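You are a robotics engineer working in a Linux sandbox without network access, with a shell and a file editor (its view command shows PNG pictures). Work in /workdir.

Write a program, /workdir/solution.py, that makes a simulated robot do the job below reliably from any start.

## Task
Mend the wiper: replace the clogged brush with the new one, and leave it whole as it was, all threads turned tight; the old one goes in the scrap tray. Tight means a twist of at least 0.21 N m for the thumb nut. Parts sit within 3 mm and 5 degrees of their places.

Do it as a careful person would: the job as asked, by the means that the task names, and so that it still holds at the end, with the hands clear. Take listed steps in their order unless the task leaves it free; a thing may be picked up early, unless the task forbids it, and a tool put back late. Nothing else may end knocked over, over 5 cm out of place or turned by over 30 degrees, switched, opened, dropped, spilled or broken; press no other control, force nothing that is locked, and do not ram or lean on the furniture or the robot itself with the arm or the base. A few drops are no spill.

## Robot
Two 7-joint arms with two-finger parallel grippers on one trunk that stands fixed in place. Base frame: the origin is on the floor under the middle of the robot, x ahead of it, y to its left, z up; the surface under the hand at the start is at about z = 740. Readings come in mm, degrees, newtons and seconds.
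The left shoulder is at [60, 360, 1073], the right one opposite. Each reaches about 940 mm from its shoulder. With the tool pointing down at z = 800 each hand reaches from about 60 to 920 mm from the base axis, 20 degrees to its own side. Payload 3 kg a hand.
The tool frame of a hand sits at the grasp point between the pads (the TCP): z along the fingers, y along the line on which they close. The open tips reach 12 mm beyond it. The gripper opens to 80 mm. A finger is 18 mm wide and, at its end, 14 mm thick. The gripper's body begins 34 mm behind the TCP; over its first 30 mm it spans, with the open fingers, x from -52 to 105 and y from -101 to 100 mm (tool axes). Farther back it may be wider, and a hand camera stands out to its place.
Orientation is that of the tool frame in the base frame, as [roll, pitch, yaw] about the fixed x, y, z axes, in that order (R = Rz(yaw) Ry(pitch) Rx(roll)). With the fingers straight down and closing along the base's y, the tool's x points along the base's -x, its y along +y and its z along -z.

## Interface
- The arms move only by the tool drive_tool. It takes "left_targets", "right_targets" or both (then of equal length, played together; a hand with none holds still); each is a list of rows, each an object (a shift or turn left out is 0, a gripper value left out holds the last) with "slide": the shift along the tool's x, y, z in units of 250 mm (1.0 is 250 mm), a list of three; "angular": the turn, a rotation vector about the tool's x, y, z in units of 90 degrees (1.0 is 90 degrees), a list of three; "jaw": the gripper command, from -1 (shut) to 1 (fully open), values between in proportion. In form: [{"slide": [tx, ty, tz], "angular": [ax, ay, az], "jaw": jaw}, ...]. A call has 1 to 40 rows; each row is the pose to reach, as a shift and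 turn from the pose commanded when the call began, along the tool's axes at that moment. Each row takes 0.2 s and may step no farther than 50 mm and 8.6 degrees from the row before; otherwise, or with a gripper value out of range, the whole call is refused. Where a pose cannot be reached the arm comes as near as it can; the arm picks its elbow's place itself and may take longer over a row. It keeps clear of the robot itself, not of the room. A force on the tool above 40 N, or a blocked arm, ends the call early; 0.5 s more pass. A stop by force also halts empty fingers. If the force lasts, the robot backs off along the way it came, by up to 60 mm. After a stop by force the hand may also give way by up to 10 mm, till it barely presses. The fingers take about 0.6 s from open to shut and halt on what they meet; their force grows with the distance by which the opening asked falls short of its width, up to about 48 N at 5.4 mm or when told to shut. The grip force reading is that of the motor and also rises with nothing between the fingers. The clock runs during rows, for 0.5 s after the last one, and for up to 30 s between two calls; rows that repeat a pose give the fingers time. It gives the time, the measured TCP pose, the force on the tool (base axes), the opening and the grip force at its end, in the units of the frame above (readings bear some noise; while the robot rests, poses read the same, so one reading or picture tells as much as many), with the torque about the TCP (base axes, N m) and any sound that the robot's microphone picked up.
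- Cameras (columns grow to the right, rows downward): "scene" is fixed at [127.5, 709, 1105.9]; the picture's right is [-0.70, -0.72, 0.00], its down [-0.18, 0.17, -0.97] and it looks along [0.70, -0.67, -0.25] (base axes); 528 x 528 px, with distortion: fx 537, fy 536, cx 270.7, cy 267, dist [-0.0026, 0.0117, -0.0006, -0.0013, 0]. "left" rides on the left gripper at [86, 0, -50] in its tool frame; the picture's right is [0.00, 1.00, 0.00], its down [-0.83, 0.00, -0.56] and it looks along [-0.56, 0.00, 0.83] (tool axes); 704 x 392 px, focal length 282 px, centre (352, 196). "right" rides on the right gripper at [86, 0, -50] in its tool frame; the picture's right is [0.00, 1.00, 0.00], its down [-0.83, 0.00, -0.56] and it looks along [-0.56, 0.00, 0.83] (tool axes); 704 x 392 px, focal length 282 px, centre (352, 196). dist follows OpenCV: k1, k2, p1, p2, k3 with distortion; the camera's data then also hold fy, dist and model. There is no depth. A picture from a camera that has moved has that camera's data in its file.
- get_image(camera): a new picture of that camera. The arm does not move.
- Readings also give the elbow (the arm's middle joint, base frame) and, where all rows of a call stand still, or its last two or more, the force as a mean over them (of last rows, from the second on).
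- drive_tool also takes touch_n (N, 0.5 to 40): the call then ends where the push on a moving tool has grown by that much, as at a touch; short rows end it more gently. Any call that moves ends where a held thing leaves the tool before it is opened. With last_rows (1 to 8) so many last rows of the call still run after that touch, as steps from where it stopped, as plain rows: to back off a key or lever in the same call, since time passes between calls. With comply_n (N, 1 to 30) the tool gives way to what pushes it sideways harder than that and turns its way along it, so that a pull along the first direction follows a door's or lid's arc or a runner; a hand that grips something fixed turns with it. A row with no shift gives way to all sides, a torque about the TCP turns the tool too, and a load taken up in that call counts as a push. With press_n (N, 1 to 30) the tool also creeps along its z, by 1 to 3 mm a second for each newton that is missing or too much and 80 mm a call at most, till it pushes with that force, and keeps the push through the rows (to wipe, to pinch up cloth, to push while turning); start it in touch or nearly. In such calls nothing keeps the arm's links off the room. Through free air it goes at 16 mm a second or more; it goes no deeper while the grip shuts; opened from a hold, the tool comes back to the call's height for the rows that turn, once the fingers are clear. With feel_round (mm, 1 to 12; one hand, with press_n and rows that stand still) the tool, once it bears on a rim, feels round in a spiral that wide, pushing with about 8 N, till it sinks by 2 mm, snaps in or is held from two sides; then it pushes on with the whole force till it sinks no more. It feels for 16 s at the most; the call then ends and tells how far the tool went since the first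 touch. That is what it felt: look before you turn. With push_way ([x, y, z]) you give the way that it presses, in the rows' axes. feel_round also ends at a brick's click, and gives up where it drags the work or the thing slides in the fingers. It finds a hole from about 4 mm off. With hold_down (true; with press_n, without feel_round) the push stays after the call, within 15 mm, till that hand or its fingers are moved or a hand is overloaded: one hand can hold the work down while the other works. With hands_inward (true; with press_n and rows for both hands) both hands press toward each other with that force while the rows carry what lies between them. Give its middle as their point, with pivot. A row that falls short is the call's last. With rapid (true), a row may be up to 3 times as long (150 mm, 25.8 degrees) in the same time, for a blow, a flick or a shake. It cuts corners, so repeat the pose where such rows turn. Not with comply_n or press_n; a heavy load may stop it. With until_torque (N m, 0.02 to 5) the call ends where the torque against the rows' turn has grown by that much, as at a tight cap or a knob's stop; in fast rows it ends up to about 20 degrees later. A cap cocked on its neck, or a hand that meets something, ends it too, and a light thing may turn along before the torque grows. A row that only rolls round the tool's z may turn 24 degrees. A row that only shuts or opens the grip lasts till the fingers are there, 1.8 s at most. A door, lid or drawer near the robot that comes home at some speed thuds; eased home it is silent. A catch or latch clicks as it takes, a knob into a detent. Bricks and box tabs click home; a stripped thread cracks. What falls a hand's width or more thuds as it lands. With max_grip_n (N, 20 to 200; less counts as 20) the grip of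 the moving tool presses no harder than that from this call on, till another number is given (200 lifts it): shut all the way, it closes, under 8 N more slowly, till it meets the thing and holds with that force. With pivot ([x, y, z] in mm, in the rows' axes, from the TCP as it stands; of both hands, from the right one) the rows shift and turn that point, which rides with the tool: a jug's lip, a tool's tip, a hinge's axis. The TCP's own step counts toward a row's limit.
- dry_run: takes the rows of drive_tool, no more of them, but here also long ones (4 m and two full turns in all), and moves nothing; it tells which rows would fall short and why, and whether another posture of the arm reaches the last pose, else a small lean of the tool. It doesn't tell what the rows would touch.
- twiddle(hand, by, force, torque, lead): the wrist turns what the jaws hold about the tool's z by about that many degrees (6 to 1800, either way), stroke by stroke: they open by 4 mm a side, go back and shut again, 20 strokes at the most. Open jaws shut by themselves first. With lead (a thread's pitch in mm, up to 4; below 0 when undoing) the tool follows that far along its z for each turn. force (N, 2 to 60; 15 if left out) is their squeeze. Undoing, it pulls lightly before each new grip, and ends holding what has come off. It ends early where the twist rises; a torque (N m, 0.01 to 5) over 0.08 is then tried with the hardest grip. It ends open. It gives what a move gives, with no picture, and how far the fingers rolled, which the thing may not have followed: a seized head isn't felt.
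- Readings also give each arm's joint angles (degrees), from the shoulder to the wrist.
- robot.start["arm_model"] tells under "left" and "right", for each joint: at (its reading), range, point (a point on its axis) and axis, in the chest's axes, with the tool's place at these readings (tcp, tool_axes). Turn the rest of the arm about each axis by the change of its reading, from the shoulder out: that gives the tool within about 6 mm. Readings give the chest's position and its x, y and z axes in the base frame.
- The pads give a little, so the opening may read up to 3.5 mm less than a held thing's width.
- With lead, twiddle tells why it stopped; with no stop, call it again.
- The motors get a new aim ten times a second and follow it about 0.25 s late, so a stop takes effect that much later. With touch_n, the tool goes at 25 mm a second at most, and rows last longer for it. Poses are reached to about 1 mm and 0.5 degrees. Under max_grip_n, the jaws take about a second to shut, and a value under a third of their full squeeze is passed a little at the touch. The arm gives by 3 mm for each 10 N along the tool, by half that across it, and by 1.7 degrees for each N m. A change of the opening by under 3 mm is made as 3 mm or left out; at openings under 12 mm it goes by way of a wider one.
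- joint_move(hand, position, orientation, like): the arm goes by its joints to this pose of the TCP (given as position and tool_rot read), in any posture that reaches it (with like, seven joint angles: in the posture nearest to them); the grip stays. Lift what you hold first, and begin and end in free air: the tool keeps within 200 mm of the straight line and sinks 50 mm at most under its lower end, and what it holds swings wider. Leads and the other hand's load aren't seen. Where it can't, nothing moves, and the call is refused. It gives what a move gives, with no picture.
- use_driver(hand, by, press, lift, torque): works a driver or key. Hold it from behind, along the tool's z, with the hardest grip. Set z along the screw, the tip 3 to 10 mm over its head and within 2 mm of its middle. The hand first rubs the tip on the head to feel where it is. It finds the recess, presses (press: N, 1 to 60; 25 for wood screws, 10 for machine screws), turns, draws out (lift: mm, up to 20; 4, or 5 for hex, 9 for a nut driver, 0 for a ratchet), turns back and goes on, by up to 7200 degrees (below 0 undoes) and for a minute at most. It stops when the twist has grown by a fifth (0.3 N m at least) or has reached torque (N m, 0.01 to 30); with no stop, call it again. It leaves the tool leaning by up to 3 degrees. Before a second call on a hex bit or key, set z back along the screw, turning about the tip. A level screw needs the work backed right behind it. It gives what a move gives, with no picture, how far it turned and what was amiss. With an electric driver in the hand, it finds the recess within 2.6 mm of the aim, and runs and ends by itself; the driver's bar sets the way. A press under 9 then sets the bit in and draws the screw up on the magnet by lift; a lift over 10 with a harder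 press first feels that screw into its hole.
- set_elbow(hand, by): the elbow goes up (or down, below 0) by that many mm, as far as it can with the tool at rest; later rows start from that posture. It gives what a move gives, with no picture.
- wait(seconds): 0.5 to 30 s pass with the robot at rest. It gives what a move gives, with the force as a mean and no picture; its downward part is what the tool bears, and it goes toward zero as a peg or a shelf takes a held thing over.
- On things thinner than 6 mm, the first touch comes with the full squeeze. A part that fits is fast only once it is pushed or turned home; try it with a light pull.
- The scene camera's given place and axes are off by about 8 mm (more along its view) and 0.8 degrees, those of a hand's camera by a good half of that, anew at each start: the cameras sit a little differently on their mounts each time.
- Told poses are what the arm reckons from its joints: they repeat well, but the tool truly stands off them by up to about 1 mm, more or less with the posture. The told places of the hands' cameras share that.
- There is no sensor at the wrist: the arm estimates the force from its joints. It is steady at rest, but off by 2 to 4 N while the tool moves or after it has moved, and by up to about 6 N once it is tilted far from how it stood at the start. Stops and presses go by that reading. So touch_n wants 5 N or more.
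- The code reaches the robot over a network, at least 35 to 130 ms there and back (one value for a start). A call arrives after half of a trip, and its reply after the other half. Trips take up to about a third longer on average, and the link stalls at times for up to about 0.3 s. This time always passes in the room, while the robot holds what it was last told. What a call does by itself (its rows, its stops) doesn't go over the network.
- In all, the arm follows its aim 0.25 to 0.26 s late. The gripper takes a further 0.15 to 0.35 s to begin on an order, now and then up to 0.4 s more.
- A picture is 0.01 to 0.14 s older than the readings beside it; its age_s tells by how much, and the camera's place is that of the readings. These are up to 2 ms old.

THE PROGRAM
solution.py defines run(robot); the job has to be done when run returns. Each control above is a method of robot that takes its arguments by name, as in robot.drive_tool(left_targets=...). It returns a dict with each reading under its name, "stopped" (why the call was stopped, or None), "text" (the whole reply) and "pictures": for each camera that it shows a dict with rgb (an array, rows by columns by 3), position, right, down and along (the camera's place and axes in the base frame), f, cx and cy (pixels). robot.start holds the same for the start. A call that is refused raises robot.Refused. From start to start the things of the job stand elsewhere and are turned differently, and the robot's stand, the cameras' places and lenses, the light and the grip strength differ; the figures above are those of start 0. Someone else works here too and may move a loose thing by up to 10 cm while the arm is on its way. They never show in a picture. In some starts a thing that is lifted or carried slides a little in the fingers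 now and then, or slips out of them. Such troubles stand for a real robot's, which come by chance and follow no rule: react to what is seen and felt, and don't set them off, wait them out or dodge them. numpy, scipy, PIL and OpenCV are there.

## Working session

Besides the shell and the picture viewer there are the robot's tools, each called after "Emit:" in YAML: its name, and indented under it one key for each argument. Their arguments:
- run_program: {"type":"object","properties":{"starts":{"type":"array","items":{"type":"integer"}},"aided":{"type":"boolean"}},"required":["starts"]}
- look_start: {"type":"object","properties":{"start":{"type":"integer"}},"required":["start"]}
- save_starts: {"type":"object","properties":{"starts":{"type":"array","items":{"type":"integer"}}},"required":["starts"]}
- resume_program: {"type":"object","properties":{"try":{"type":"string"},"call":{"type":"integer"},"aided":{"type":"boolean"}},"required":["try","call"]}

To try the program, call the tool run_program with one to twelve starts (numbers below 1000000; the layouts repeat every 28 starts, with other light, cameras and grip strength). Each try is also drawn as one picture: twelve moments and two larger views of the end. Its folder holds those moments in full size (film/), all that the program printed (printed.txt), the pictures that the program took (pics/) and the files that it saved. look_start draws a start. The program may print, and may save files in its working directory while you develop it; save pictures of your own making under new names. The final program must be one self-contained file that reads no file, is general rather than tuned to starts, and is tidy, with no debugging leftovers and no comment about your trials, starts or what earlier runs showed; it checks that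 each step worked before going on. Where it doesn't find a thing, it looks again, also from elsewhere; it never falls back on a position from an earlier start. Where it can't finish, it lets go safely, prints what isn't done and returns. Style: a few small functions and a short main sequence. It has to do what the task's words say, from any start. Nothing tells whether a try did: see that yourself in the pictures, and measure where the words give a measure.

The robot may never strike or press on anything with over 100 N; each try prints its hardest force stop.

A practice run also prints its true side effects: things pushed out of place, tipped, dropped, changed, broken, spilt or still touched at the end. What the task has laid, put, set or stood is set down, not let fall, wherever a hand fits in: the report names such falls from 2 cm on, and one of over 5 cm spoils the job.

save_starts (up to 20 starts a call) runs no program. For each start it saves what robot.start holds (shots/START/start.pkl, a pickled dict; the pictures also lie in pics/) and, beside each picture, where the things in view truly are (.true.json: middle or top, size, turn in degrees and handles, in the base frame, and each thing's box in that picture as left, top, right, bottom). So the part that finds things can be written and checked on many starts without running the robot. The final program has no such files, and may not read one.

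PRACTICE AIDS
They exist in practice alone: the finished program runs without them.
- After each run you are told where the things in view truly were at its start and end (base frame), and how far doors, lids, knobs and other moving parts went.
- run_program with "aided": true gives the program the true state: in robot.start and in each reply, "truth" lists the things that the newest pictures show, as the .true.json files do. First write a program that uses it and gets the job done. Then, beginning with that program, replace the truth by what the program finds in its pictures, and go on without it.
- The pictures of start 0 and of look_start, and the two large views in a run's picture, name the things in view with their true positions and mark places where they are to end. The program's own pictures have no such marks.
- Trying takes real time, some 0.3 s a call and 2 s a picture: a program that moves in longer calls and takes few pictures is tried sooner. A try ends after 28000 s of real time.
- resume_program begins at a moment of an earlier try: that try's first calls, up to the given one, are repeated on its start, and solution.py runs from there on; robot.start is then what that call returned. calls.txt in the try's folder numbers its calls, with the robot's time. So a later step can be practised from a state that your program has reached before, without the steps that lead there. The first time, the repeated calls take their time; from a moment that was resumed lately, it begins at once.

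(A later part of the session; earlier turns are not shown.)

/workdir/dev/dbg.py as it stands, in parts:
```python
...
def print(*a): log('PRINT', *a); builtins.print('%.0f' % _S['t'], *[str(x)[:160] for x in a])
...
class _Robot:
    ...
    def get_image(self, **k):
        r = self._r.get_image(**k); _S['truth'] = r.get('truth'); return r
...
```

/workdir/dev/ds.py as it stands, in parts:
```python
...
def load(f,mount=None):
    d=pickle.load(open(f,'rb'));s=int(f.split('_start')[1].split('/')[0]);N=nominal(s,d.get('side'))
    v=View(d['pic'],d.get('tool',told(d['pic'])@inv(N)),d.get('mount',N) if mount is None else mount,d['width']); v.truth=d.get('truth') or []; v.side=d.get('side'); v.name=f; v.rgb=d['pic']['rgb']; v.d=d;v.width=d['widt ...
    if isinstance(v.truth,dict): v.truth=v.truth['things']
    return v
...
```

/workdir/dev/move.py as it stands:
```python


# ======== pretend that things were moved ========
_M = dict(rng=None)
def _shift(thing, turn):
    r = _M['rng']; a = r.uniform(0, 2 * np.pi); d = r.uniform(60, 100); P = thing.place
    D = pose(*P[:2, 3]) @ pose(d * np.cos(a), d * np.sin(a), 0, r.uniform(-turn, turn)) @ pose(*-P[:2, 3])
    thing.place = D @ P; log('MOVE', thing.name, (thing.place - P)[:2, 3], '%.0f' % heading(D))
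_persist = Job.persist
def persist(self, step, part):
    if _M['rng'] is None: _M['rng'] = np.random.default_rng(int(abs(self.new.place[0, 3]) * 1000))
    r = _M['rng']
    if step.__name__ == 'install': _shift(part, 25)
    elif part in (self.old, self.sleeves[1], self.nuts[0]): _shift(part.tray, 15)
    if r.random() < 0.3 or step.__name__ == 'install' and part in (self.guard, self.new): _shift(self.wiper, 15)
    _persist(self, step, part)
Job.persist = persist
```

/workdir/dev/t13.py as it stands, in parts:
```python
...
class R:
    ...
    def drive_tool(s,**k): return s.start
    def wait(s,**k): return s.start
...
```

View /workdir/runs/029_start35/film.png

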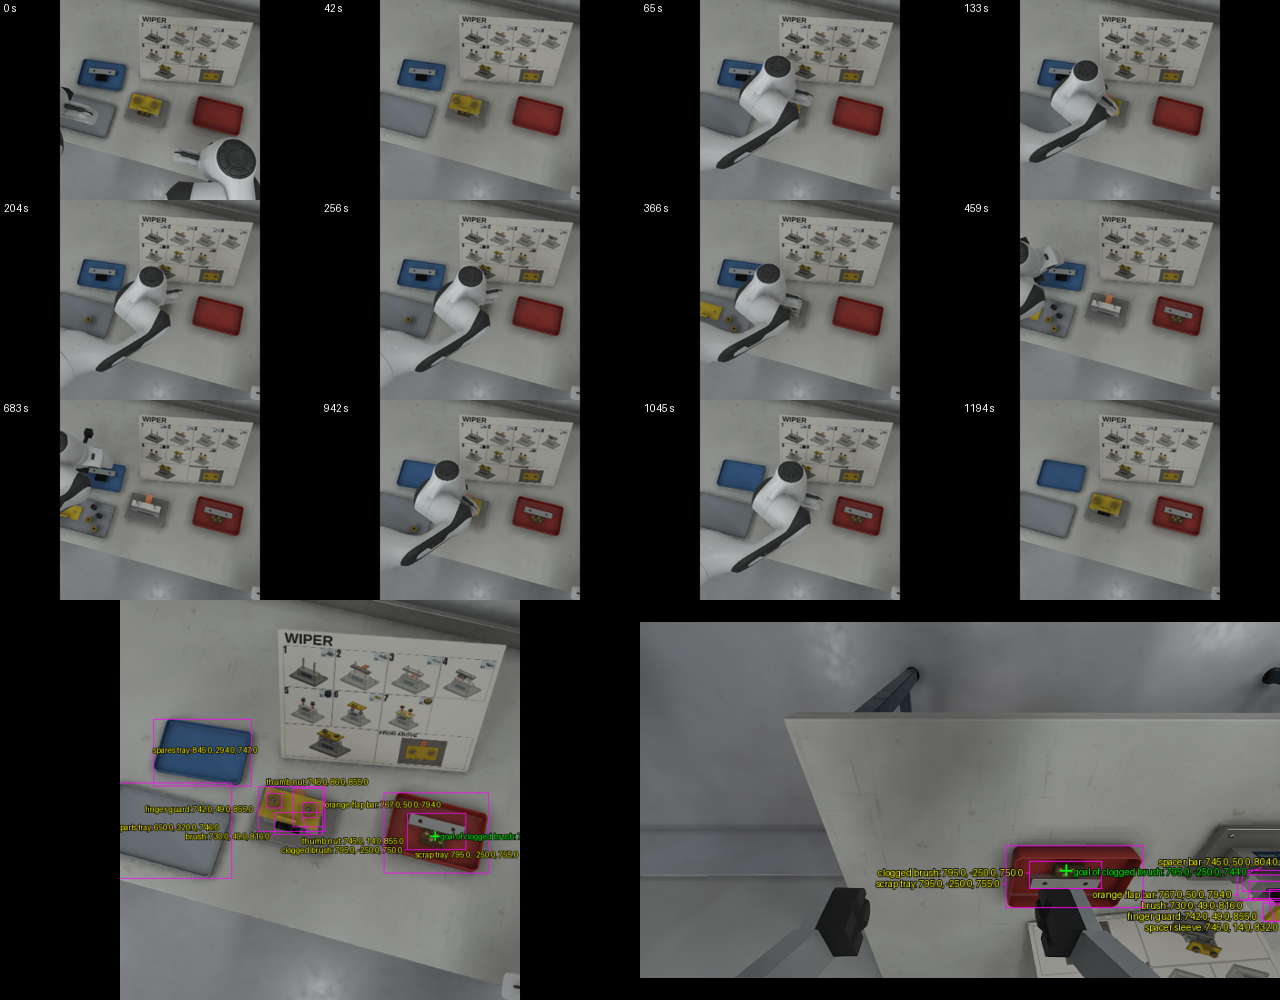

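```bash
cd /workdir; python - <<'E'
import numpy as np,cv2
ims=[cv2.imread('runs/029_start35/pics/%s_left.png'%n) for n in (276,358,327)]
ims=[cv2.resize(i[40:300,180:530],None,fx=2,fy=2,interpolation=cv2.INTER_CUBIC) for i in ims[:2]]
cv2.imwrite('/tmp/a.png',np.hstack(ims))
E
sed -n '225,300p' runs/029_start35/calls.txt | awk '{printf "%s:%s:%s ", $1,$2,substr($4,1,3)}'
```

```text
225:438.0:wai 226:438.1:get 227:440.2:dri 228:443.0:dri 229:444.4:dri 230:445.3:dri 231:446.4:wai 232:446.5:get 233:447.5:dri 234:452.1:dri 235:453.7:dri 236:459.1:dri 237:460.5:dri 238:461.6:dri 239:462.7:wai 240:462.8:get 241:463.6:dri 242:466.6:dri 243:468.5:dri 244:469.9:dri 245:471.7:dri 246:472.9:dri 247:477.5:dri 248:478.9:dri 249:480.0:wai 250:480.0:get 251:482.0:dri 252:483.1:wai 253:483.2:get 254:485.6:dri 255:486.7:wai 256:486.8:get 257:490.6:dri 258:491.7:wai 259:491.8:get 260:521.3:dri 261:522.4:wai 262:522.4:get 263:524.7:dri 264:525.8:wai 265:525.8:get 266:529.5:dri 267:530.6:wai 268:530.7:get 269:558.8:dri 270:559.7:dri 271:560.8:wai 272:560.9:get 273:561.8:dri 274:564.7:dri 275:566.7:dri 276:568.1:dri 277:570.0:dri 278:574.7:dri 279:576.1:dri 280:577.0:dri 281:578.1:wai 282:578.1:get 283:580.1:dri 284:583.0:dri 285:584.3:dri 286:585.3:dri 287:586.4:wai 288:586.5:get 289:587.7:dri 290:588.7:dri 291:593.3:dri 292:594.5:dri 293:595.6:wai 294:595.7:get 295:598.4:dri 296:599.5:wai 297:599.6:get 298:602.6:dri 299:603.6:wai 300:603.7:get 
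```

View /tmp/a.png

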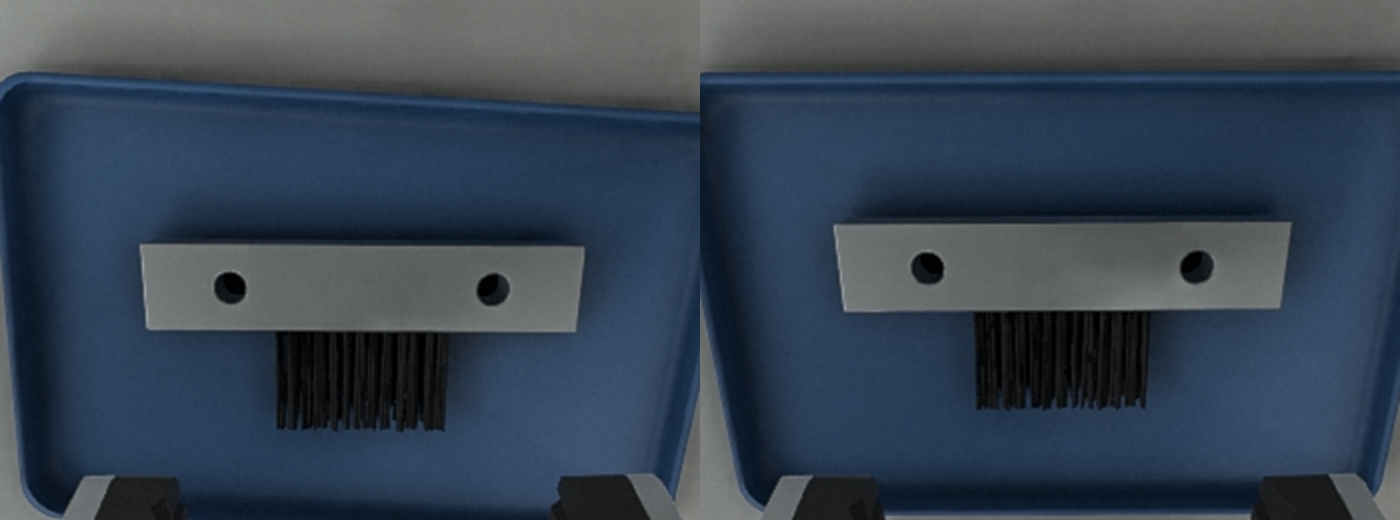

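Emit:
run_program:
  starts: [38,54,1976,2264,2545,2827,872]

```text
start 38: the program ran to its end; ended at 1219 s after 659 calls; force stops 0; side effects: none; picture: runs/030_start38/film.png
truly, at the start (base frame, mm): orange flap bar middle [766.0, -50.0, 794.0], turned -90.0 degrees; spacer bar middle [745.0, -50.0, 804.0], turned -90.0 degrees; brush middle [812.0, 235.0, 750.0], turned -84.0 degrees; spacer sleeve middle [745.0, -14.0, 832.0], turned -90.0 degrees; spacer sleeve middle [745.0, -86.0, 832.0], turned -90.0 degrees; finger guard middle [742.0, -50.0, 855.0], turned -90.0 degrees; thumb nut middle [745.0, -14.0, 855.0], turned -90.0 degrees; thumb nut middle [745.0, -86.0, 855.0], turned -90.0 degrees; clogged brush middle [729.0, -50.0, 816.0], turned -90.0 degrees; scrap top [795.0, -350.0, 744.0], turned -90.0 degrees; parts tray middle [650.0, 220.0, 746.0], turned -90.0 degrees; scrap tray middle [795.0, -350.0, 755.0], turned -90.0 degrees; wiper block middle [745.0, -50.0, 802.0], turned -90.0 degrees
truly, at the end (base frame, mm): orange flap bar middle [767.0, -50.0, 794.0], turned -90.0 degrees; spacer bar middle [745.0, -50.0, 804.0], turned -90.0 degrees; brush middle [730.0, -50.0, 816.0], turned -90.0 degrees; spacer sleeve middle [745.0, -14.0, 832.0], turned -90.0 degrees; spacer sleeve middle [745.0, -86.0, 832.0], turned 10.0 degrees; finger guard middle [742.0, -50.0, 855.0], turned -90.0 degrees; thumb nut middle [745.0, -14.0, 855.0], turned 2.0 degrees; thumb nut middle [745.0, -86.0, 855.0], turned -3.0 degrees; clogged brush middle [797.0, -350.0, 750.0], turned -90.0 degrees; scrap top [795.0, -350.0, 744.0], turned -90.0 degrees; parts tray middle [650.0, 220.0, 746.0], turned -90.0 degrees; scrap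 tray middle [795.0, -350.0, 755.0], turned -90.0 degrees; spares tray middle [814.0, 236.0, 747.0], turned -87.0 degrees
Trouble: the fingers missed the spacer sleeve.
Trouble: the spacer sleeve does not go down the stud.
The wiper is mended.

start 54: the simulator could not run this start; take another

start 1976: the program ran to its end; ended at 994 s after 536 calls; force stops 0; side effects: none; picture: runs/030_start1976/film.png
truly, at the start (base frame, mm): orange flap bar middle [766.0, 50.0, 794.0], turned -90.0 degrees; spacer bar middle [745.0, 50.0, 804.0], turned -90.0 degrees; brush middle [840.0, 318.0, 750.0], turned -81.0 degrees; finger guard middle [742.0, 50.0, 855.0], turned -90.0 degrees; thumb nut middle [745.0, 86.0, 855.0], turned -90.0 degrees; thumb nut middle [745.0, 14.0, 855.0], turned -90.0 degrees; clogged brush middle [729.0, 50.0, 816.0], turned -90.0 degrees; scrap top [795.0, -250.0, 744.0], turned -90.0 degrees; parts tray middle [650.0, 320.0, 746.0], turned -90.0 degrees; spares tray middle [841.0, 319.0, 747.0], turned -84.0 degrees; wiper block middle [745.0, 50.0, 802.0], turned -90.0 degrees
truly, at the end (base frame, mm): orange flap bar middle [764.0, 49.0, 794.0], turned -91.0 degrees; spacer bar middle [743.0, 49.0, 804.0], turned -91.0 degrees; brush middle [728.0, 50.0, 816.0], turned -91.0 degrees; spacer sleeve middle [743.0, 14.0, 832.0], turned -81.0 degrees; finger guard middle [740.0, 50.0, 855.0], turned -91.0 degrees; thumb nut middle [744.0, 86.0, 855.0], turned 29.0 degrees; thumb nut middle [742.0, 14.0, 855.0], turned 27.0 degrees; clogged brush middle [796.0, -250.0, 750.0], turned -90.0 degrees; scrap top [795.0, -250.0, 744.0], turned -90.0 degrees; parts tray middle [650.0, 320.0,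 746.0], turned -90.0 degrees; scrap tray middle [795.0, -250.0, 755.0], turned -90.0 degrees; spares tray middle [841.0, 319.0, 747.0], turned -84.0 degrees
The wiper is mended.

start 2264: the program ran to its end; ended at 1073 s after 576 calls; force stops 0; side effects: none; picture: runs/030_start2264/film.png
truly, at the start (base frame, mm): orange flap bar middle [766.0, 0.0, 794.0], turned -90.0 degrees; spacer bar middle [745.0, 0.0, 804.0], turned -90.0 degrees; brush middle [821.0, 261.0, 750.0], turned -92.0 degrees; spacer sleeve middle [745.0, 36.0, 832.0], turned -90.0 degrees; spacer sleeve middle [745.0, -36.0, 832.0], turned -90.0 degrees; finger guard middle [742.0, 0.0, 855.0], turned -90.0 degrees; thumb nut middle [745.0, 36.0, 855.0], turned -90.0 degrees; thumb nut middle [745.0, -36.0, 855.0], turned -90.0 degrees; clogged brush middle [729.0, 0.0, 816.0], turned -90.0 degrees; scrap top [795.0, -300.0, 744.0], turned -90.0 degrees; parts tray middle [650.0, 270.0, 746.0], turned -90.0 degrees; scrap tray middle [795.0, -300.0, 755.0], turned -90.0 degrees
truly, at the end (base frame, mm): orange flap bar middle [767.0, -1.0, 794.0], turned -89.0 degrees; spacer bar middle [745.0, -1.0, 804.0], turned -90.0 degrees; brush middle [730.0, -1.0, 816.0], turned -90.0 degrees; spacer sleeve middle [745.0, 35.0, 832.0], turned -82.0 degrees; spacer sleeve middle [745.0, -37.0, 832.0], turned -108.0 degrees; finger guard middle [742.0, -1.0, 855.0], turned -90.0 degrees; thumb nut middle [744.0, 35.0, 855.0], turned 31.0 degrees; thumb nut middle [745.0, -37.0, 855.0], turned 29.0 degrees; clogged brush middle [798.0, -300.0, 750.0], turned -90.0 degrees; scrap top [795.0, -300.0, 744.0], turned -90.0 degrees; parts tray middle [650.0, 270.0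, 746.0], turned -90.0 degrees; scrap tray middle [795.0, -300.0, 755.0], turned -90.0 degrees; spares tray middle [823.0, 262.0, 747.0], turned -95.0 degrees
Trouble: the clogged brush slipped out of the fingers.
The wiper is mended.

start 2545: the program ran to its end; ended at 1004 s after 513 calls; force stops 0; side effects: none; picture: runs/030_start2545/film.png
truly, at the start (base frame, mm): orange flap bar middle [766.0, 0.0, 794.0], turned -90.0 degrees; spacer bar middle [745.0, 0.0, 804.0], turned -90.0 degrees; brush middle [823.0, 279.0, 750.0], turned -95.0 degrees; finger guard middle [742.0, 0.0, 855.0], turned -90.0 degrees; thumb nut middle [745.0, 36.0, 855.0], turned -90.0 degrees; thumb nut middle [745.0, -36.0, 855.0], turned -90.0 degrees; clogged brush middle [729.0, 0.0, 816.0], turned -90.0 degrees; scrap top [795.0, -300.0, 744.0], turned -90.0 degrees; parts tray middle [650.0, 270.0, 746.0], turned -90.0 degrees; scrap tray middle [795.0, -300.0, 755.0], turned -90.0 degrees; spares tray middle [824.0, 279.0, 747.0], turned -98.0 degrees; wiper block middle [745.0, 0.0, 802.0], turned -90.0 degrees
truly, at the end (base frame, mm): orange flap bar middle [767.0, 0.0, 794.0], turned -90.0 degrees; spacer bar middle [745.0, 0.0, 804.0], turned -90.0 degrees; brush middle [730.0, 0.0, 816.0], turned -90.0 degrees; spacer sleeve middle [745.0, -36.0, 832.0], turned -86.0 degrees; finger guard middle [742.0, -1.0, 855.0], turned -90.0 degrees; thumb nut middle [745.0, 36.0, 855.0], turned 11.0 degrees; thumb nut middle [745.0, -36.0, 855.0], turned -6.0 degrees; clogged brush middle [795.0, -300.0, 750.0], turned -90.0 degrees; scrap top [795.0, -300.0, 744.0], turned -90.0 degrees; parts tray middle [650.0, 270.0, 746.0], turned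 -90.0 degrees; scrap tray middle [795.0, -300.0, 755.0], turned -90.0 degrees; spares tray middle [824.0, 279.0, 747.0], turned -98.0 degrees
The wiper is mended.

start 2827: the program ran to its end; ended at 977 s after 499 calls; force stops 0; side effects: none; picture: runs/030_start2827/film.png
truly, at the start (base frame, mm): orange flap bar middle [766.0, 0.0, 794.0], turned -90.0 degrees; spacer bar middle [745.0, 0.0, 804.0], turned -90.0 degrees; brush middle [843.0, 272.0, 750.0], turned -84.0 degrees; spacer sleeve middle [745.0, 36.0, 832.0], turned -90.0 degrees; spacer sleeve middle [745.0, -36.0, 832.0], turned -90.0 degrees; finger guard middle [742.0, 0.0, 855.0], turned -90.0 degrees; thumb nut middle [745.0, 36.0, 855.0], turned -90.0 degrees; thumb nut middle [745.0, -36.0, 855.0], turned -90.0 degrees; clogged brush middle [729.0, 0.0, 816.0], turned -90.0 degrees; scrap top [795.0, -300.0, 744.0], turned -90.0 degrees; parts tray middle [650.0, 270.0, 746.0], turned -90.0 degrees; scrap tray middle [795.0, -300.0, 755.0], turned -90.0 degrees
truly, at the end (base frame, mm): orange flap bar middle [766.0, -1.0, 794.0], turned -90.0 degrees; spacer bar middle [744.0, -1.0, 804.0], turned -90.0 degrees; brush middle [729.0, -1.0, 816.0], turned -90.0 degrees; spacer sleeve middle [744.0, 35.0, 832.0], turned -95.0 degrees; spacer sleeve middle [744.0, -37.0, 832.0], turned -78.0 degrees; finger guard middle [741.0, -1.0, 855.0], turned -90.0 degrees; thumb nut middle [744.0, 35.0, 855.0], turned 3.0 degrees; thumb nut middle [744.0, -37.0, 855.0], turned 25.0 degrees; clogged brush middle [795.0, -301.0, 750.0], turned -90.0 degrees; scrap top [795.0, -300.0, 744.0], turned -90.0 degrees; parts tray middle [650.0, 270.0, 746.0], turned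 -90.0 degrees; scrap tray middle [795.0, -300.0, 755.0], turned -90.0 degrees; spares tray middle [845.0, 273.0, 747.0], turned -87.0 degrees
The wiper is mended.

start 872: the program ran to its end; ended at 1013 s after 534 calls; force stops 0; side effects: none; picture: runs/030_start872/film.png
truly, at the start (base frame, mm): orange flap bar middle [766.0, 0.0, 794.0], turned -90.0 degrees; spacer bar middle [745.0, 0.0, 804.0], turned -90.0 degrees; brush middle [818.0, 249.0, 750.0], turned -81.0 degrees; finger guard middle [742.0, 0.0, 855.0], turned -90.0 degrees; thumb nut middle [745.0, 36.0, 855.0], turned -90.0 degrees; thumb nut middle [745.0, -36.0, 855.0], turned -90.0 degrees; clogged brush middle [729.0, 0.0, 816.0], turned -90.0 degrees; scrap top [795.0, -300.0, 744.0], turned -90.0 degrees; parts tray middle [650.0, 270.0, 746.0], turned -90.0 degrees; spares tray middle [819.0, 250.0, 747.0], turned -84.0 degrees; wiper block middle [745.0, 0.0, 802.0], turned -90.0 degrees
truly, at the end (base frame, mm): orange flap bar middle [766.0, -1.0, 794.0], turned -90.0 degrees; spacer bar middle [745.0, 0.0, 804.0], turned -90.0 degrees; brush middle [729.0, 0.0, 816.0], turned -90.0 degrees; spacer sleeve middle [745.0, -36.0, 832.0], turned -94.0 degrees; finger guard middle [742.0, 0.0, 855.0], turned -90.0 degrees; thumb nut middle [745.0, 36.0, 855.0], turned 11.0 degrees; thumb nut middle [744.0, -36.0, 855.0], turned -6.0 degrees; clogged brush middle [795.0, -299.0, 750.0], turned -90.0 degrees; scrap top [795.0, -300.0, 744.0], turned -90.0 degrees; parts tray middle [650.0, 270.0, 746.0], turned -90.0 degrees; scrap tray middle [795.0, -300.0, 755.0], turned -90.0 degrees; spares tray middle [819.0, 250.0, 747.0], turned -84.0 degrees
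The wiper is mended.
```

```bash
cd /workdir; cp solution.py dev/final_030.py; python - <<'E'
import numpy as np,cv2,glob,json
rows=[]
for d in sorted(glob.glob('runs/029_*')+glob.glob('runs/030_*')):
    fs=sorted(f for f in glob.glob(d+'/pics/*.png') if 'scene' not in f)
    # last picture from the standard hover in which no guard is on the wiper yet = check of the second sleeve
    def yellow(f):
        im=cv2.imread(f).astype(int)[150:330,250:450];return ((im[...,2]>1.6*im[...,0])&(im[...,1]>1.4*im[...,0])).mean()
    cams=[np.array(json.load(open(f[:-3]+'json'))['position']) for f in fs]
    k=max(i for i in range(len(fs)) if yellow(fs[i])<0.01 and 930<cams[i][2]<960 and 640<cams[i][0]<680 and cams[i][1]<160 and i<len(fs)-25)
    ims=[cv2.resize(cv2.imread(f)[::-1,::-1][0:300,120:590],(250,160),interpolation=cv2.INTER_AREA) for f in (fs[k],fs[-1])]
    im=np.hstack(ims);cv2.putText(im,d[9:],(3,152),0,.5,(0,0,255),1);rows.append(im)
rows+=[0*rows[0]]*(-len(rows)%3)
cv2.imwrite('/tmp/a.png',np.vstack([np.hstack(rows[i:i+3]) for i in range(0,len(rows),3)]))
E
for r in 030_start2827 029_start1694; do grep -n twiddle runs/$r/calls.txt | awk '{printf "%s ", $1}'; tail -1 runs/$r/calls.txt; done
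```

```text
400:400 404:404 408:408 412:412 416:416 474:474 478:478 482:482 486:486 490:490 494:494 499 976.9 s drive_tool
442:442 446:446 450:450 521:521 525:525 529:529 534 989.2 s drive_toolTraceback (most recent call last):
  File "<stdin>", line 9, in <module>
ValueError: max() iterable argument is empty
```

View /tmp/a.png

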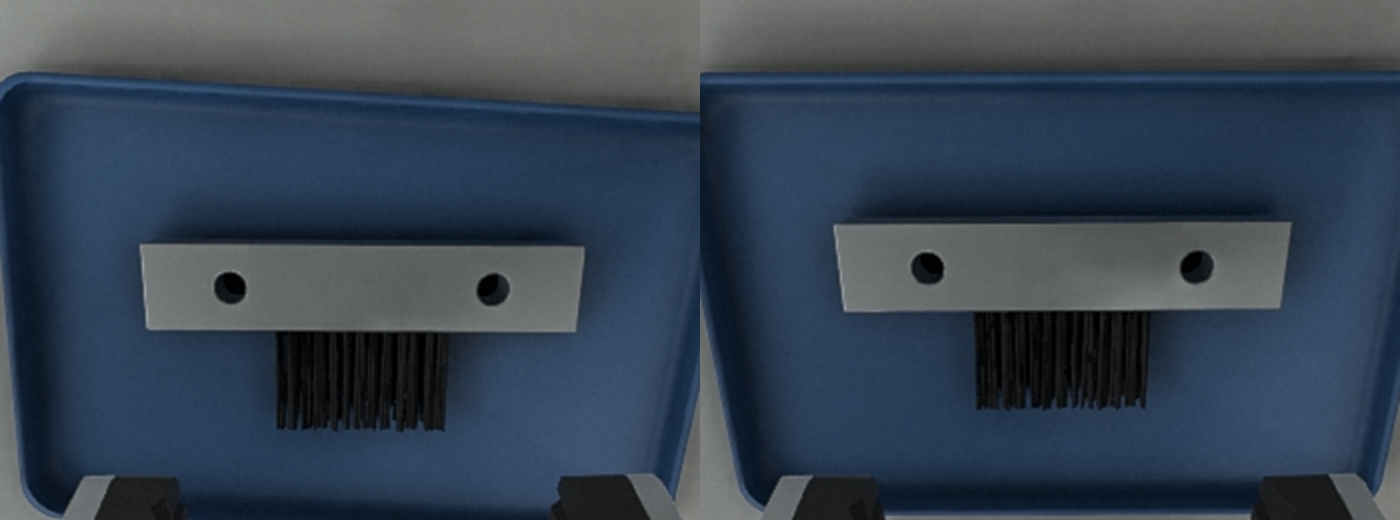

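```bash
cd /workdir; python - <<'E'
import numpy as np,cv2,glob,json
rows=[]
for d in sorted(glob.glob('runs/029_*')+glob.glob('runs/030_*')):
    fs=sorted(f for f in glob.glob(d+'/pics/*.png') if 'scene' not in f)
    js=[json.load(open(f[:-3]+'json')) for f in fs]
    sideways=[abs(j['right'][0])>0.97 and j['position'][2]<915 and j['position'][0]<700 for j in js]
    k=max(i for i in range(1,len(fs)) if sideways[i] and not sideways[i-1] and i<len(fs)-20)-1
    ims=[cv2.resize(cv2.imread(f)[::-1,::-1][0:392,40:660],(250,160),interpolation=cv2.INTER_AREA) for f in (fs[k],fs[-1])]
    im=np.hstack(ims);cv2.putText(im,d[9:],(3,152),0,.5,(0,0,255),1);rows.append(im)
rows+=[0*rows[0]]*(-len(rows)%3)
cv2.imwrite('/tmp/b.png',np.vstack([np.hstack(rows[i:i+3]) for i in range(0,len(rows),3)]))
E
```

```text
(no output)
```

View /tmp/b.png

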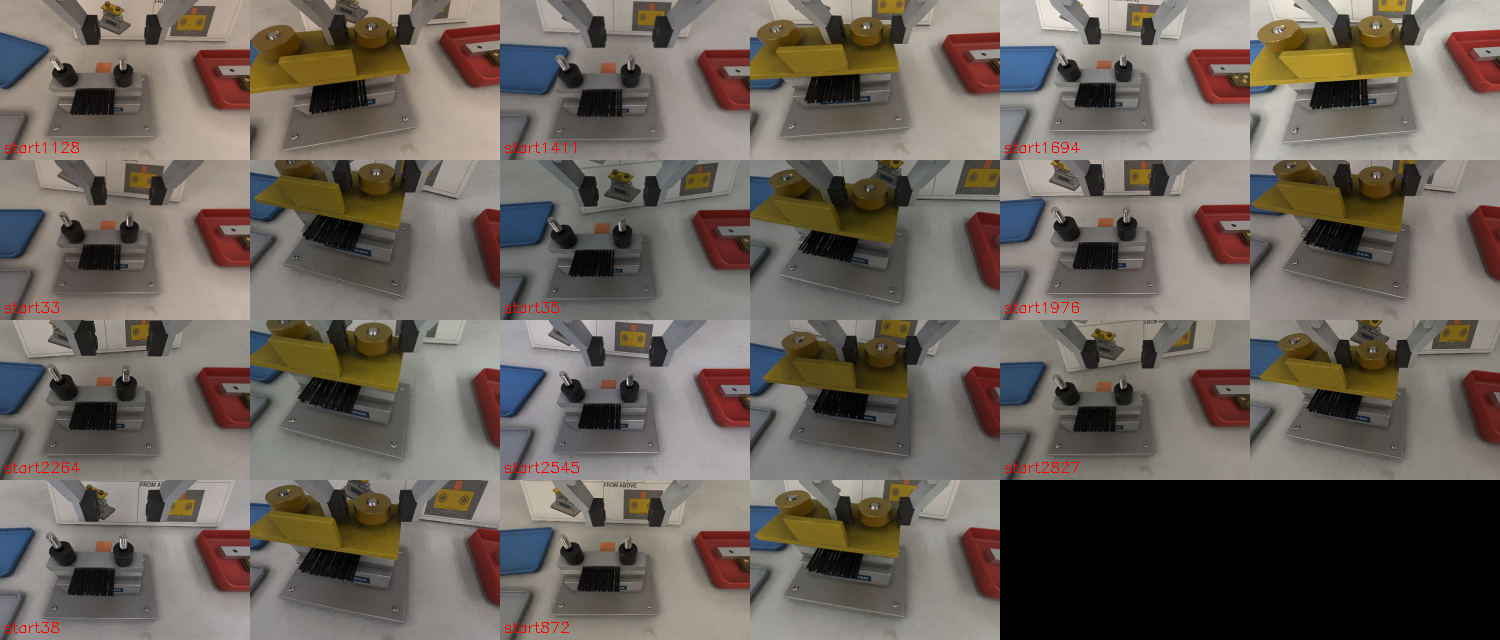

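```bash
cd /workdir; cat > solution.py <<'E'
import numpy as np
def run(robot):
    s = robot.start; side = min(('left', 'right'), key=lambda h: s[h + '_position'][2]); y = s[side + '_position'][1]
    def drive(rows, **k): return robot.drive_tool(**{side + '_targets': rows}, **k)
    def torque(): return np.mean([robot.wait(seconds=0.5)[side + '_wrist_torque'][2] for _ in range(8)])
    def nut():
        T = robot.get_image(camera=side)['truth']; T = T['things'] if isinstance(T, dict) else T
        return [t['yaw'] for t in T if t['name'] == 'thumb nut' and abs(t['centre'][1] - y) < 15], [t['yaw'] for t in T if t['name'] == 'finger guard']
    zero = torque(); drive([{'jaw': -1}] * 2, max_grip_n=200); print('shut %.2f' % (torque() - zero), nut())
    for i in range(8):
        drive([{'angular': [0, 0, 1.0 / 90]}]); print('in %d: %.2f' % (i + 1, torque() - zero), nut())
E
```

```text
(no output)
```

Emit:
resume_program:
  try: "030_start2827"
  call: 495
  aided: true

```text
start 2827: the program ran to its end; ended at 1064 s after 98 calls; force stops 0; side effects: wh nut1 is still touched; picture: runs/031_start2827/film.png
truly, at the start (base frame, mm): orange flap bar middle [766.0, 0.0, 794.0], turned -90.0 degrees; spacer bar middle [745.0, 0.0, 804.0], turned -90.0 degrees; brush middle [843.0, 272.0, 750.0], turned -84.0 degrees; spacer sleeve middle [745.0, 36.0, 832.0], turned -90.0 degrees; spacer sleeve middle [745.0, -36.0, 832.0], turned -90.0 degrees; finger guard middle [742.0, 0.0, 855.0], turned -90.0 degrees; thumb nut middle [745.0, 36.0, 855.0], turned -90.0 degrees; thumb nut middle [745.0, -36.0, 855.0], turned -90.0 degrees; clogged brush middle [729.0, 0.0, 816.0], turned -90.0 degrees; scrap top [795.0, -300.0, 744.0], turned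 -90.0 degrees; parts tray middle [650.0, 270.0, 746.0], turned -90.0 degrees; scrap tray middle [795.0, -300.0, 755.0], turned -90.0 degrees
truly, at the end (base frame, mm): orange flap bar middle [766.0, -1.0, 794.0], turned -90.0 degrees; spacer bar middle [744.0, -1.0, 804.0], turned -90.0 degrees; brush middle [729.0, -1.0, 816.0], turned -90.0 degrees; spacer sleeve middle [744.0, 35.0, 832.0], turned -95.0 degrees; spacer sleeve middle [744.0, -37.0, 832.0], turned -78.0 degrees; finger guard middle [741.0, -1.0, 855.0], turned -90.0 degrees; thumb nut middle [744.0, 35.0, 855.0], turned 3.0 degrees; thumb nut middle [744.0, -37.0, 855.0], turned 20.0 degrees; clogged brush middle [795.0, -301.0, 750.0], turned -90.0 degrees; scrap top [795.0, -300.0, 744.0], turned -90.0 degrees; wiper block middle [744.0, -1.0, 802.0], turned -90.0 degrees; leaflet middle [1020.0, -73.0, 873.0], turned -77.0 degrees; scrap tray middle [795.0, -300.0, 755.0], turned -90.0 degrees; parts tray middle [650.0, 270.0, 746.0], turned -90.0 degrees; spares tray middle [845.0, 273.0, 747.0], turned -87.0 degrees
shut -0.02 ([25.0], [-90.0])
in 1: 0.20 ([25.0], [-90.0])
in 2: 0.29 ([25.0], [-90.0])
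in 3: 0.24 ([24.0], [-90.0])
in 4: 0.16 ([24.0], [-90.0])
in 5: 0.27 ([23.0], [-90.0])
in 6: 0.23 ([22.0], [-90.0])
in 7: 0.27 ([21.0], [-90.0])
in 8: 0.26 ([20.0], [-90.0])
```

Emit:
resume_program:
  try: "030_start2827"
  call: 417
  aided: true

```text
start 2827: the program ran to its end; ended at 870 s after 98 calls; force stops 0; side effects: wh nut0 is still touched; picture: runs/032_start2827/film.png
truly, at the start (base frame, mm): orange flap bar middle [766.0, 0.0, 794.0], turned -90.0 degrees; spacer bar middle [745.0, 0.0, 804.0], turned -90.0 degrees; brush middle [843.0, 272.0, 750.0], turned -84.0 degrees; spacer sleeve middle [745.0, 36.0, 832.0], turned -90.0 degrees; spacer sleeve middle [745.0, -36.0, 832.0], turned -90.0 degrees; finger guard middle [742.0, 0.0, 855.0], turned -90.0 degrees; thumb nut middle [745.0, 36.0, 855.0], turned -90.0 degrees; thumb nut middle [745.0, -36.0, 855.0], turned -90.0 degrees; clogged brush middle [729.0, 0.0, 816.0], turned -90.0 degrees; scrap top [795.0, -300.0, 744.0], turned -90.0 degrees; parts tray middle [650.0, 270.0, 746.0], turned -90.0 degrees; scrap tray middle [795.0, -300.0, 755.0], turned -90.0 degrees
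truly, at the end (base frame, mm): orange flap bar middle [766.0, 0.0, 794.0], turned -90.0 degrees; spacer bar middle [745.0, 0.0, 804.0], turned -90.0 degrees; brush middle [729.0, 0.0, 816.0], turned -90.0 degrees; spacer sleeve middle [745.0, 36.0, 832.0], turned -96.0 degrees; spacer sleeve middle [744.0, -36.0, 832.0], turned -78.0 degrees; finger guard middle [742.0, 0.0, 855.0], turned -91.0 degrees; thumb nut middle [745.0, 36.0, 855.0], turned -2.0 degrees; thumb nut middle [605.0, 192.0, 752.0], turned 64.0 degrees; clogged brush middle [795.0, -301.0, 750.0], turned -90.0 degrees; scrap top [795.0, -300.0, 744.0], turned -90.0 degrees; wiper block middle [744.0, 0.0, 802.0], turned -90.0 degrees; parts tray middle [650.0, 270.0, 746.0], turned -90.0 degrees; spares tray middle [845.0, 273.0, 747.0], turned -87.0 degrees; leaflet middle [1020.0, -73.0, 873.0], turned -77.0 degrees; scrap tray middle [795.0, -300.0, 755.0], turned -90.0 degrees
shut 0.01 ([3.0], [-90.0])
in 1: 0.07 ([3.0], [-90.0])
in 2: 0.15 ([3.0], [-90.0])
in 3: 0.21 ([2.0], [-91.0])
in 4: 0.23 ([2.0], [-91.0])
in 5: 0.24 ([1.0], [-91.0])
in 6: 0.23 ([0.0], [-91.0])
in 7: 0.22 ([-1.0], [-91.0])
in 8: 0.27 ([-2.0], [-91.0])
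```

```bash
cd /workdir; cat > dev/x4head.py <<'E'
import numpy as np
def run(robot):
    s = robot.start; side = min(('left', 'right'), key=lambda h: s[h + '_position'][2]); y = s[side + '_position'][1]
    def drive(rows, **k): return robot.drive_tool(**{side + '_targets': rows}, **k)
    def torque(n=8):
        t = [robot.wait(seconds=0.5)[side + '_wrist_torque'][2] for _ in range(n)]; return np.mean(t), np.std(t)
    def nut():
        T = robot.get_image(camera=side)['truth']; T = T['things'] if isinstance(T, dict) else T
        return [t['yaw'] for t in T if t['name'] == 'thumb nut' and abs(t['centre'][1] - y) < 15], [t['yaw'] for t in T if t['name'] == 'finger guard']
E
cat dev/x4head.py > solution.py; cat >> solution.py <<'E'
    drive([{'angular': [0, 0, -a / 90]} for a in range(8, 49, 8)])
    zero, sd = torque(20); print('zero %.3f sd %.3f' % (zero, sd), 'long waits', [robot.wait(seconds=3)[side + '_wrist_torque'][2] for _ in range(5)])
    drive([{'jaw': -1}] * 2, max_grip_n=200)
    for i in range(18):
        r = drive([{'angular': [0, 0, a / 90]} for a in (2, 4, 6)]); t, sd = torque()
        print('in %d: %.2f sd %.2f' % (6 * i + 6, t - zero, sd), nut(), [l[:60] for l in r['text'].split('\n') if 'sound' in l or 'crack' in l])
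E
```

```text
(no output)
```

Emit:
resume_program:
  try: "030_start2827"
  call: 417
  aided: true

```text
start 2827: the program ran to its end; ended at 994 s after 207 calls; force stops 0; side effects: wh nut0 is still touched; picture: runs/033_start2827/film.png
truly, at the start (base frame, mm): orange flap bar middle [766.0, 0.0, 794.0], turned -90.0 degrees; spacer bar middle [745.0, 0.0, 804.0], turned -90.0 degrees; brush middle [843.0, 272.0, 750.0], turned -84.0 degrees; spacer sleeve middle [745.0, 36.0, 832.0], turned -90.0 degrees; spacer sleeve middle [745.0, -36.0, 832.0], turned -90.0 degrees; finger guard middle [742.0, 0.0, 855.0], turned -90.0 degrees; thumb nut middle [745.0, 36.0, 855.0], turned -90.0 degrees; thumb nut middle [745.0, -36.0, 855.0], turned -90.0 degrees; clogged brush middle [729.0, 0.0, 816.0], turned -90.0 degrees; scrap top [795.0, -300.0, 744.0], turned -90.0 degrees; parts tray middle [650.0, 270.0, 746.0], turned -90.0 degrees; scrap tray middle [795.0, -300.0, 755.0], turned -90.0 degrees
truly, at the end (base frame, mm): orange flap bar middle [766.0, 0.0, 794.0], turned -90.0 degrees; spacer bar middle [745.0, 0.0, 804.0], turned -90.0 degrees; brush middle [729.0, 0.0, 816.0], turned -90.0 degrees; spacer sleeve middle [745.0, 36.0, 832.0], turned -96.0 degrees; spacer sleeve middle [744.0, -36.0, 832.0], turned -78.0 degrees; finger guard middle [742.0, 0.0, 855.0], turned -91.0 degrees; thumb nut middle [745.0, 36.0, 855.0], turned 1.0 degrees; thumb nut middle [605.0, 192.0, 752.0], turned 64.0 degrees; clogged brush middle [795.0, -301.0, 750.0], turned -90.0 degrees; scrap top [795.0, -300.0, 744.0], turned -90.0 degrees; wiper block middle [744.0, 0.0, 802.0], turned -90.0 degrees; parts tray middle [650.0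, 270.0, 746.0], turned -90.0 degrees; spares tray middle [845.0, 273.0, 747.0], turned -87.0 degrees; leaflet middle [1020.0, -73.0, 873.0], turned -77.0 degrees; scrap tray middle [795.0, -300.0, 755.0], turned -90.0 degrees
zero 0.031 sd 0.004 long waits [0.03, 0.03, 0.03, 0.03, 0.04]
in 6: -0.14 sd 0.08 ([3.0], [-90.0]) []
in 12: -0.12 sd 0.06 ([3.0], [-90.0]) []
in 18: -0.00 sd 0.07 ([3.0], [-90.0]) []
in 24: 0.15 sd 0.03 ([2.0], [-90.0]) []
in 30: -0.02 sd 0.03 ([1.0], [-91.0]) []
in 36: -0.02 sd 0.02 ([1.0], [-91.0]) []
in 42: -0.07 sd 0.05 ([2.0], [-90.0]) []
in 48: -0.18 sd 0.03 ([2.0], [-90.0]) []
in 54: 0.25 sd 0.09 ([1.0], [-91.0]) []
in 60: 0.10 sd 0.03 ([0.0], [-91.0]) []
in 66: -0.10 sd 0.06 ([0.0], [-91.0]) []
in 72: 0.01 sd 0.03 ([1.0], [-91.0]) []
in 78: -0.12 sd 0.06 ([1.0], [-91.0]) []
in 84: 0.22 sd 0.09 ([0.0], [-91.0]) []
in 90: 0.13 sd 0.07 ([0.0], [-91.0]) []
in 96: 0.03 sd 0.09 ([0.0], [-91.0]) []
in 102: -0.07 sd 0.11 ([0.0], [-91.0]) []
in 108: -0.29 sd 0.07 ([1.0], [-91.0]) []
```

```bash
cd /workdir; cat dev/x4head.py > solution.py; cat >> solution.py <<'E'
    zero, sd = torque(4); print('zero', zero, nut(), s[side + '_tool_rot'])
    for stroke in range(4):
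        drive([{'jaw': -1}] * 2, max_grip_n=200); out = []
        for i in range(16):
            r = drive([{'angular': [0, 0, a / 90]} for a in (2.5, 5)]); t = r[side + '_wrist_torque'][2]; n = nut()
            out.append('%d:%.2f/%.2f' % (n[0][0], t - zero, torque(1)[0] - zero))
        print(' '.join(out), 'guard', n[1], 'w', r[side + '_grip_width'], 'grip', r[side + '_gripper_force'])
        drive([{'jaw': 0}] * 2); drive([{'angular': [0, 0, -a / 90]} for a in range(8, 81, 8)])
E
```

```text
(no output)
```

Emit:
resume_program:
  try: "030_start2827"
  call: 399
  aided: true

```text
start 2827: the program ran to its end; ended at 876 s after 209 calls; force stops 0; side effects: none; picture: runs/034_start2827/film.png
truly, at the start (base frame, mm): orange flap bar middle [766.0, 0.0, 794.0], turned -90.0 degrees; spacer bar middle [745.0, 0.0, 804.0], turned -90.0 degrees; brush middle [843.0, 272.0, 750.0], turned -84.0 degrees; spacer sleeve middle [745.0, 36.0, 832.0], turned -90.0 degrees; spacer sleeve middle [745.0, -36.0, 832.0], turned -90.0 degrees; finger guard middle [742.0, 0.0, 855.0], turned -90.0 degrees; thumb nut middle [745.0, 36.0, 855.0], turned -90.0 degrees; thumb nut middle [745.0, -36.0, 855.0], turned -90.0 degrees; clogged brush middle [729.0, 0.0, 816.0], turned -90.0 degrees; scrap top [795.0, -300.0, 744.0], turned -90.0 degrees; parts tray middle [650.0, 270.0, 746.0], turned -90.0 degrees; scrap tray middle [795.0, -300.0, 755.0], turned -90.0 degrees
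truly, at the end (base frame, mm): orange flap bar middle [766.0, 0.0, 794.0], turned -90.0 degrees; spacer bar middle [745.0, 0.0, 804.0], turned -90.0 degrees; brush middle [729.0, 0.0, 816.0], turned -90.0 degrees; spacer sleeve middle [745.0, 36.0, 832.0], turned -96.0 degrees; spacer sleeve middle [744.0, -36.0, 832.0], turned -78.0 degrees; finger guard middle [741.0, 0.0, 855.0], turned -91.0 degrees; thumb nut middle [745.0, 36.0, 855.0], turned -1.0 degrees; thumb nut middle [605.0, 192.0, 752.0], turned 64.0 degrees; clogged brush middle [795.0, -301.0, 750.0], turned -90.0 degrees; scrap top [795.0, -300.0, 744.0], turned -90.0 degrees; wiper block middle [744.0, 0.0, 802.0], turned -90.0 degrees; parts tray middle [650.0, 270.0, 746.0], turned -90.0 degrees; spares tray middle [845.0, 273.0, 747.0], turned -87.0 degrees; leaflet middle [1020.0, -73.0, 873.0], turned -77.0 degrees; scrap tray middle [795.0, -300.0, 755.0], turned -90.0 degrees
zero 0.08 ([-144.0], [-90.0]) [179.9, -0.1, -105.7]
-149:-0.04/-0.07 -154:-0.08/-0.07 -159:0.04/0.03 -164:-0.14/-0.15 -169:-0.17/-0.16 -174:-0.10/-0.05 -179:-0.06/-0.05 176:-0.02/0.01 171:-0.10/-0.09 166:0.01/0.01 160:-0.11/-0.12 155:-0.18/-0.17 150:-0.08/-0.07 145:-0.13/-0.14 140:-0.12/-0.11 135:-0.11/-0.11 guard [-90.0] w 26.6 grip 44.1
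130:-0.09/-0.09 125:-0.15/-0.15 120:-0.19/-0.20 115:-0.17/-0.17 110:-0.13/-0.13 105:-0.05/-0.03 99:-0.12/-0.12 95:-0.08/-0.09 89:-0.12/-0.13 85:-0.02/-0.01 80:-0.16/-0.16 74:-0.07/-0.07 69:0.00/-0.02 65:0.00/-0.01 60:0.01/0.02 55:-0.09/-0.10 guard [-90.0] w 27.4 grip 43.5
52:-0.03/-0.04 47:-0.07/-0.09 42:-0.02/-0.04 37:0.05/0.03 33:-0.04/-0.08 28:0.03/0.00 23:0.06/-0.04 19:0.22/0.09 15:0.20/0.00 11:0.23/-0.02 6:0.36/0.03 3:0.40/0.13 2:0.33/0.16 2:0.16/0.10 2:0.13/-0.10 2:-0.12/-0.10 guard [-91.0] w 27.0 grip 43.7
2:0.31/0.14 1:0.19/-0.01 1:0.07/-0.13 1:-0.03/-0.21 1:-0.15/-0.24 1:0.24/0.02 1:0.17/0.02 1:0.18/-0.01 0:0.06/-0.05 0:0.04/-0.23 0:-0.25/-0.20 0:0.26/-0.01 0:0.27/0.19 0:0.28/0.03 -1:0.10/0.11 -1:-0.01/-0.15 guard [-91.0] w 27.0 grip 43.9
```

```bash
cd /workdir && cat dev/mk.sh && dev/mk.sh final && cmp solution.py dev/final_030.py && echo same && wc -l solution.py && ls
```

```text
#!/bin/bash
cd /workdir/dev
case "$1" in
final) cat vis.py arm.py job.py > ../solution.py;;
drop) cat vis.py arm.py job.py dbg.py drop.py > ../solution.py;;
move) cat vis.py arm.py job.py dbg.py move.py > ../solution.py;;
*) cat vis.py arm.py job.py dbg.py > ../solution.py;;
esac
python -m py_compile ../solution.py && wc -l ../solution.py
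1003 ../solution.py
same
1003 solution.py
__pycache__
dev
pics
runs
shots
solution.py
start0
```

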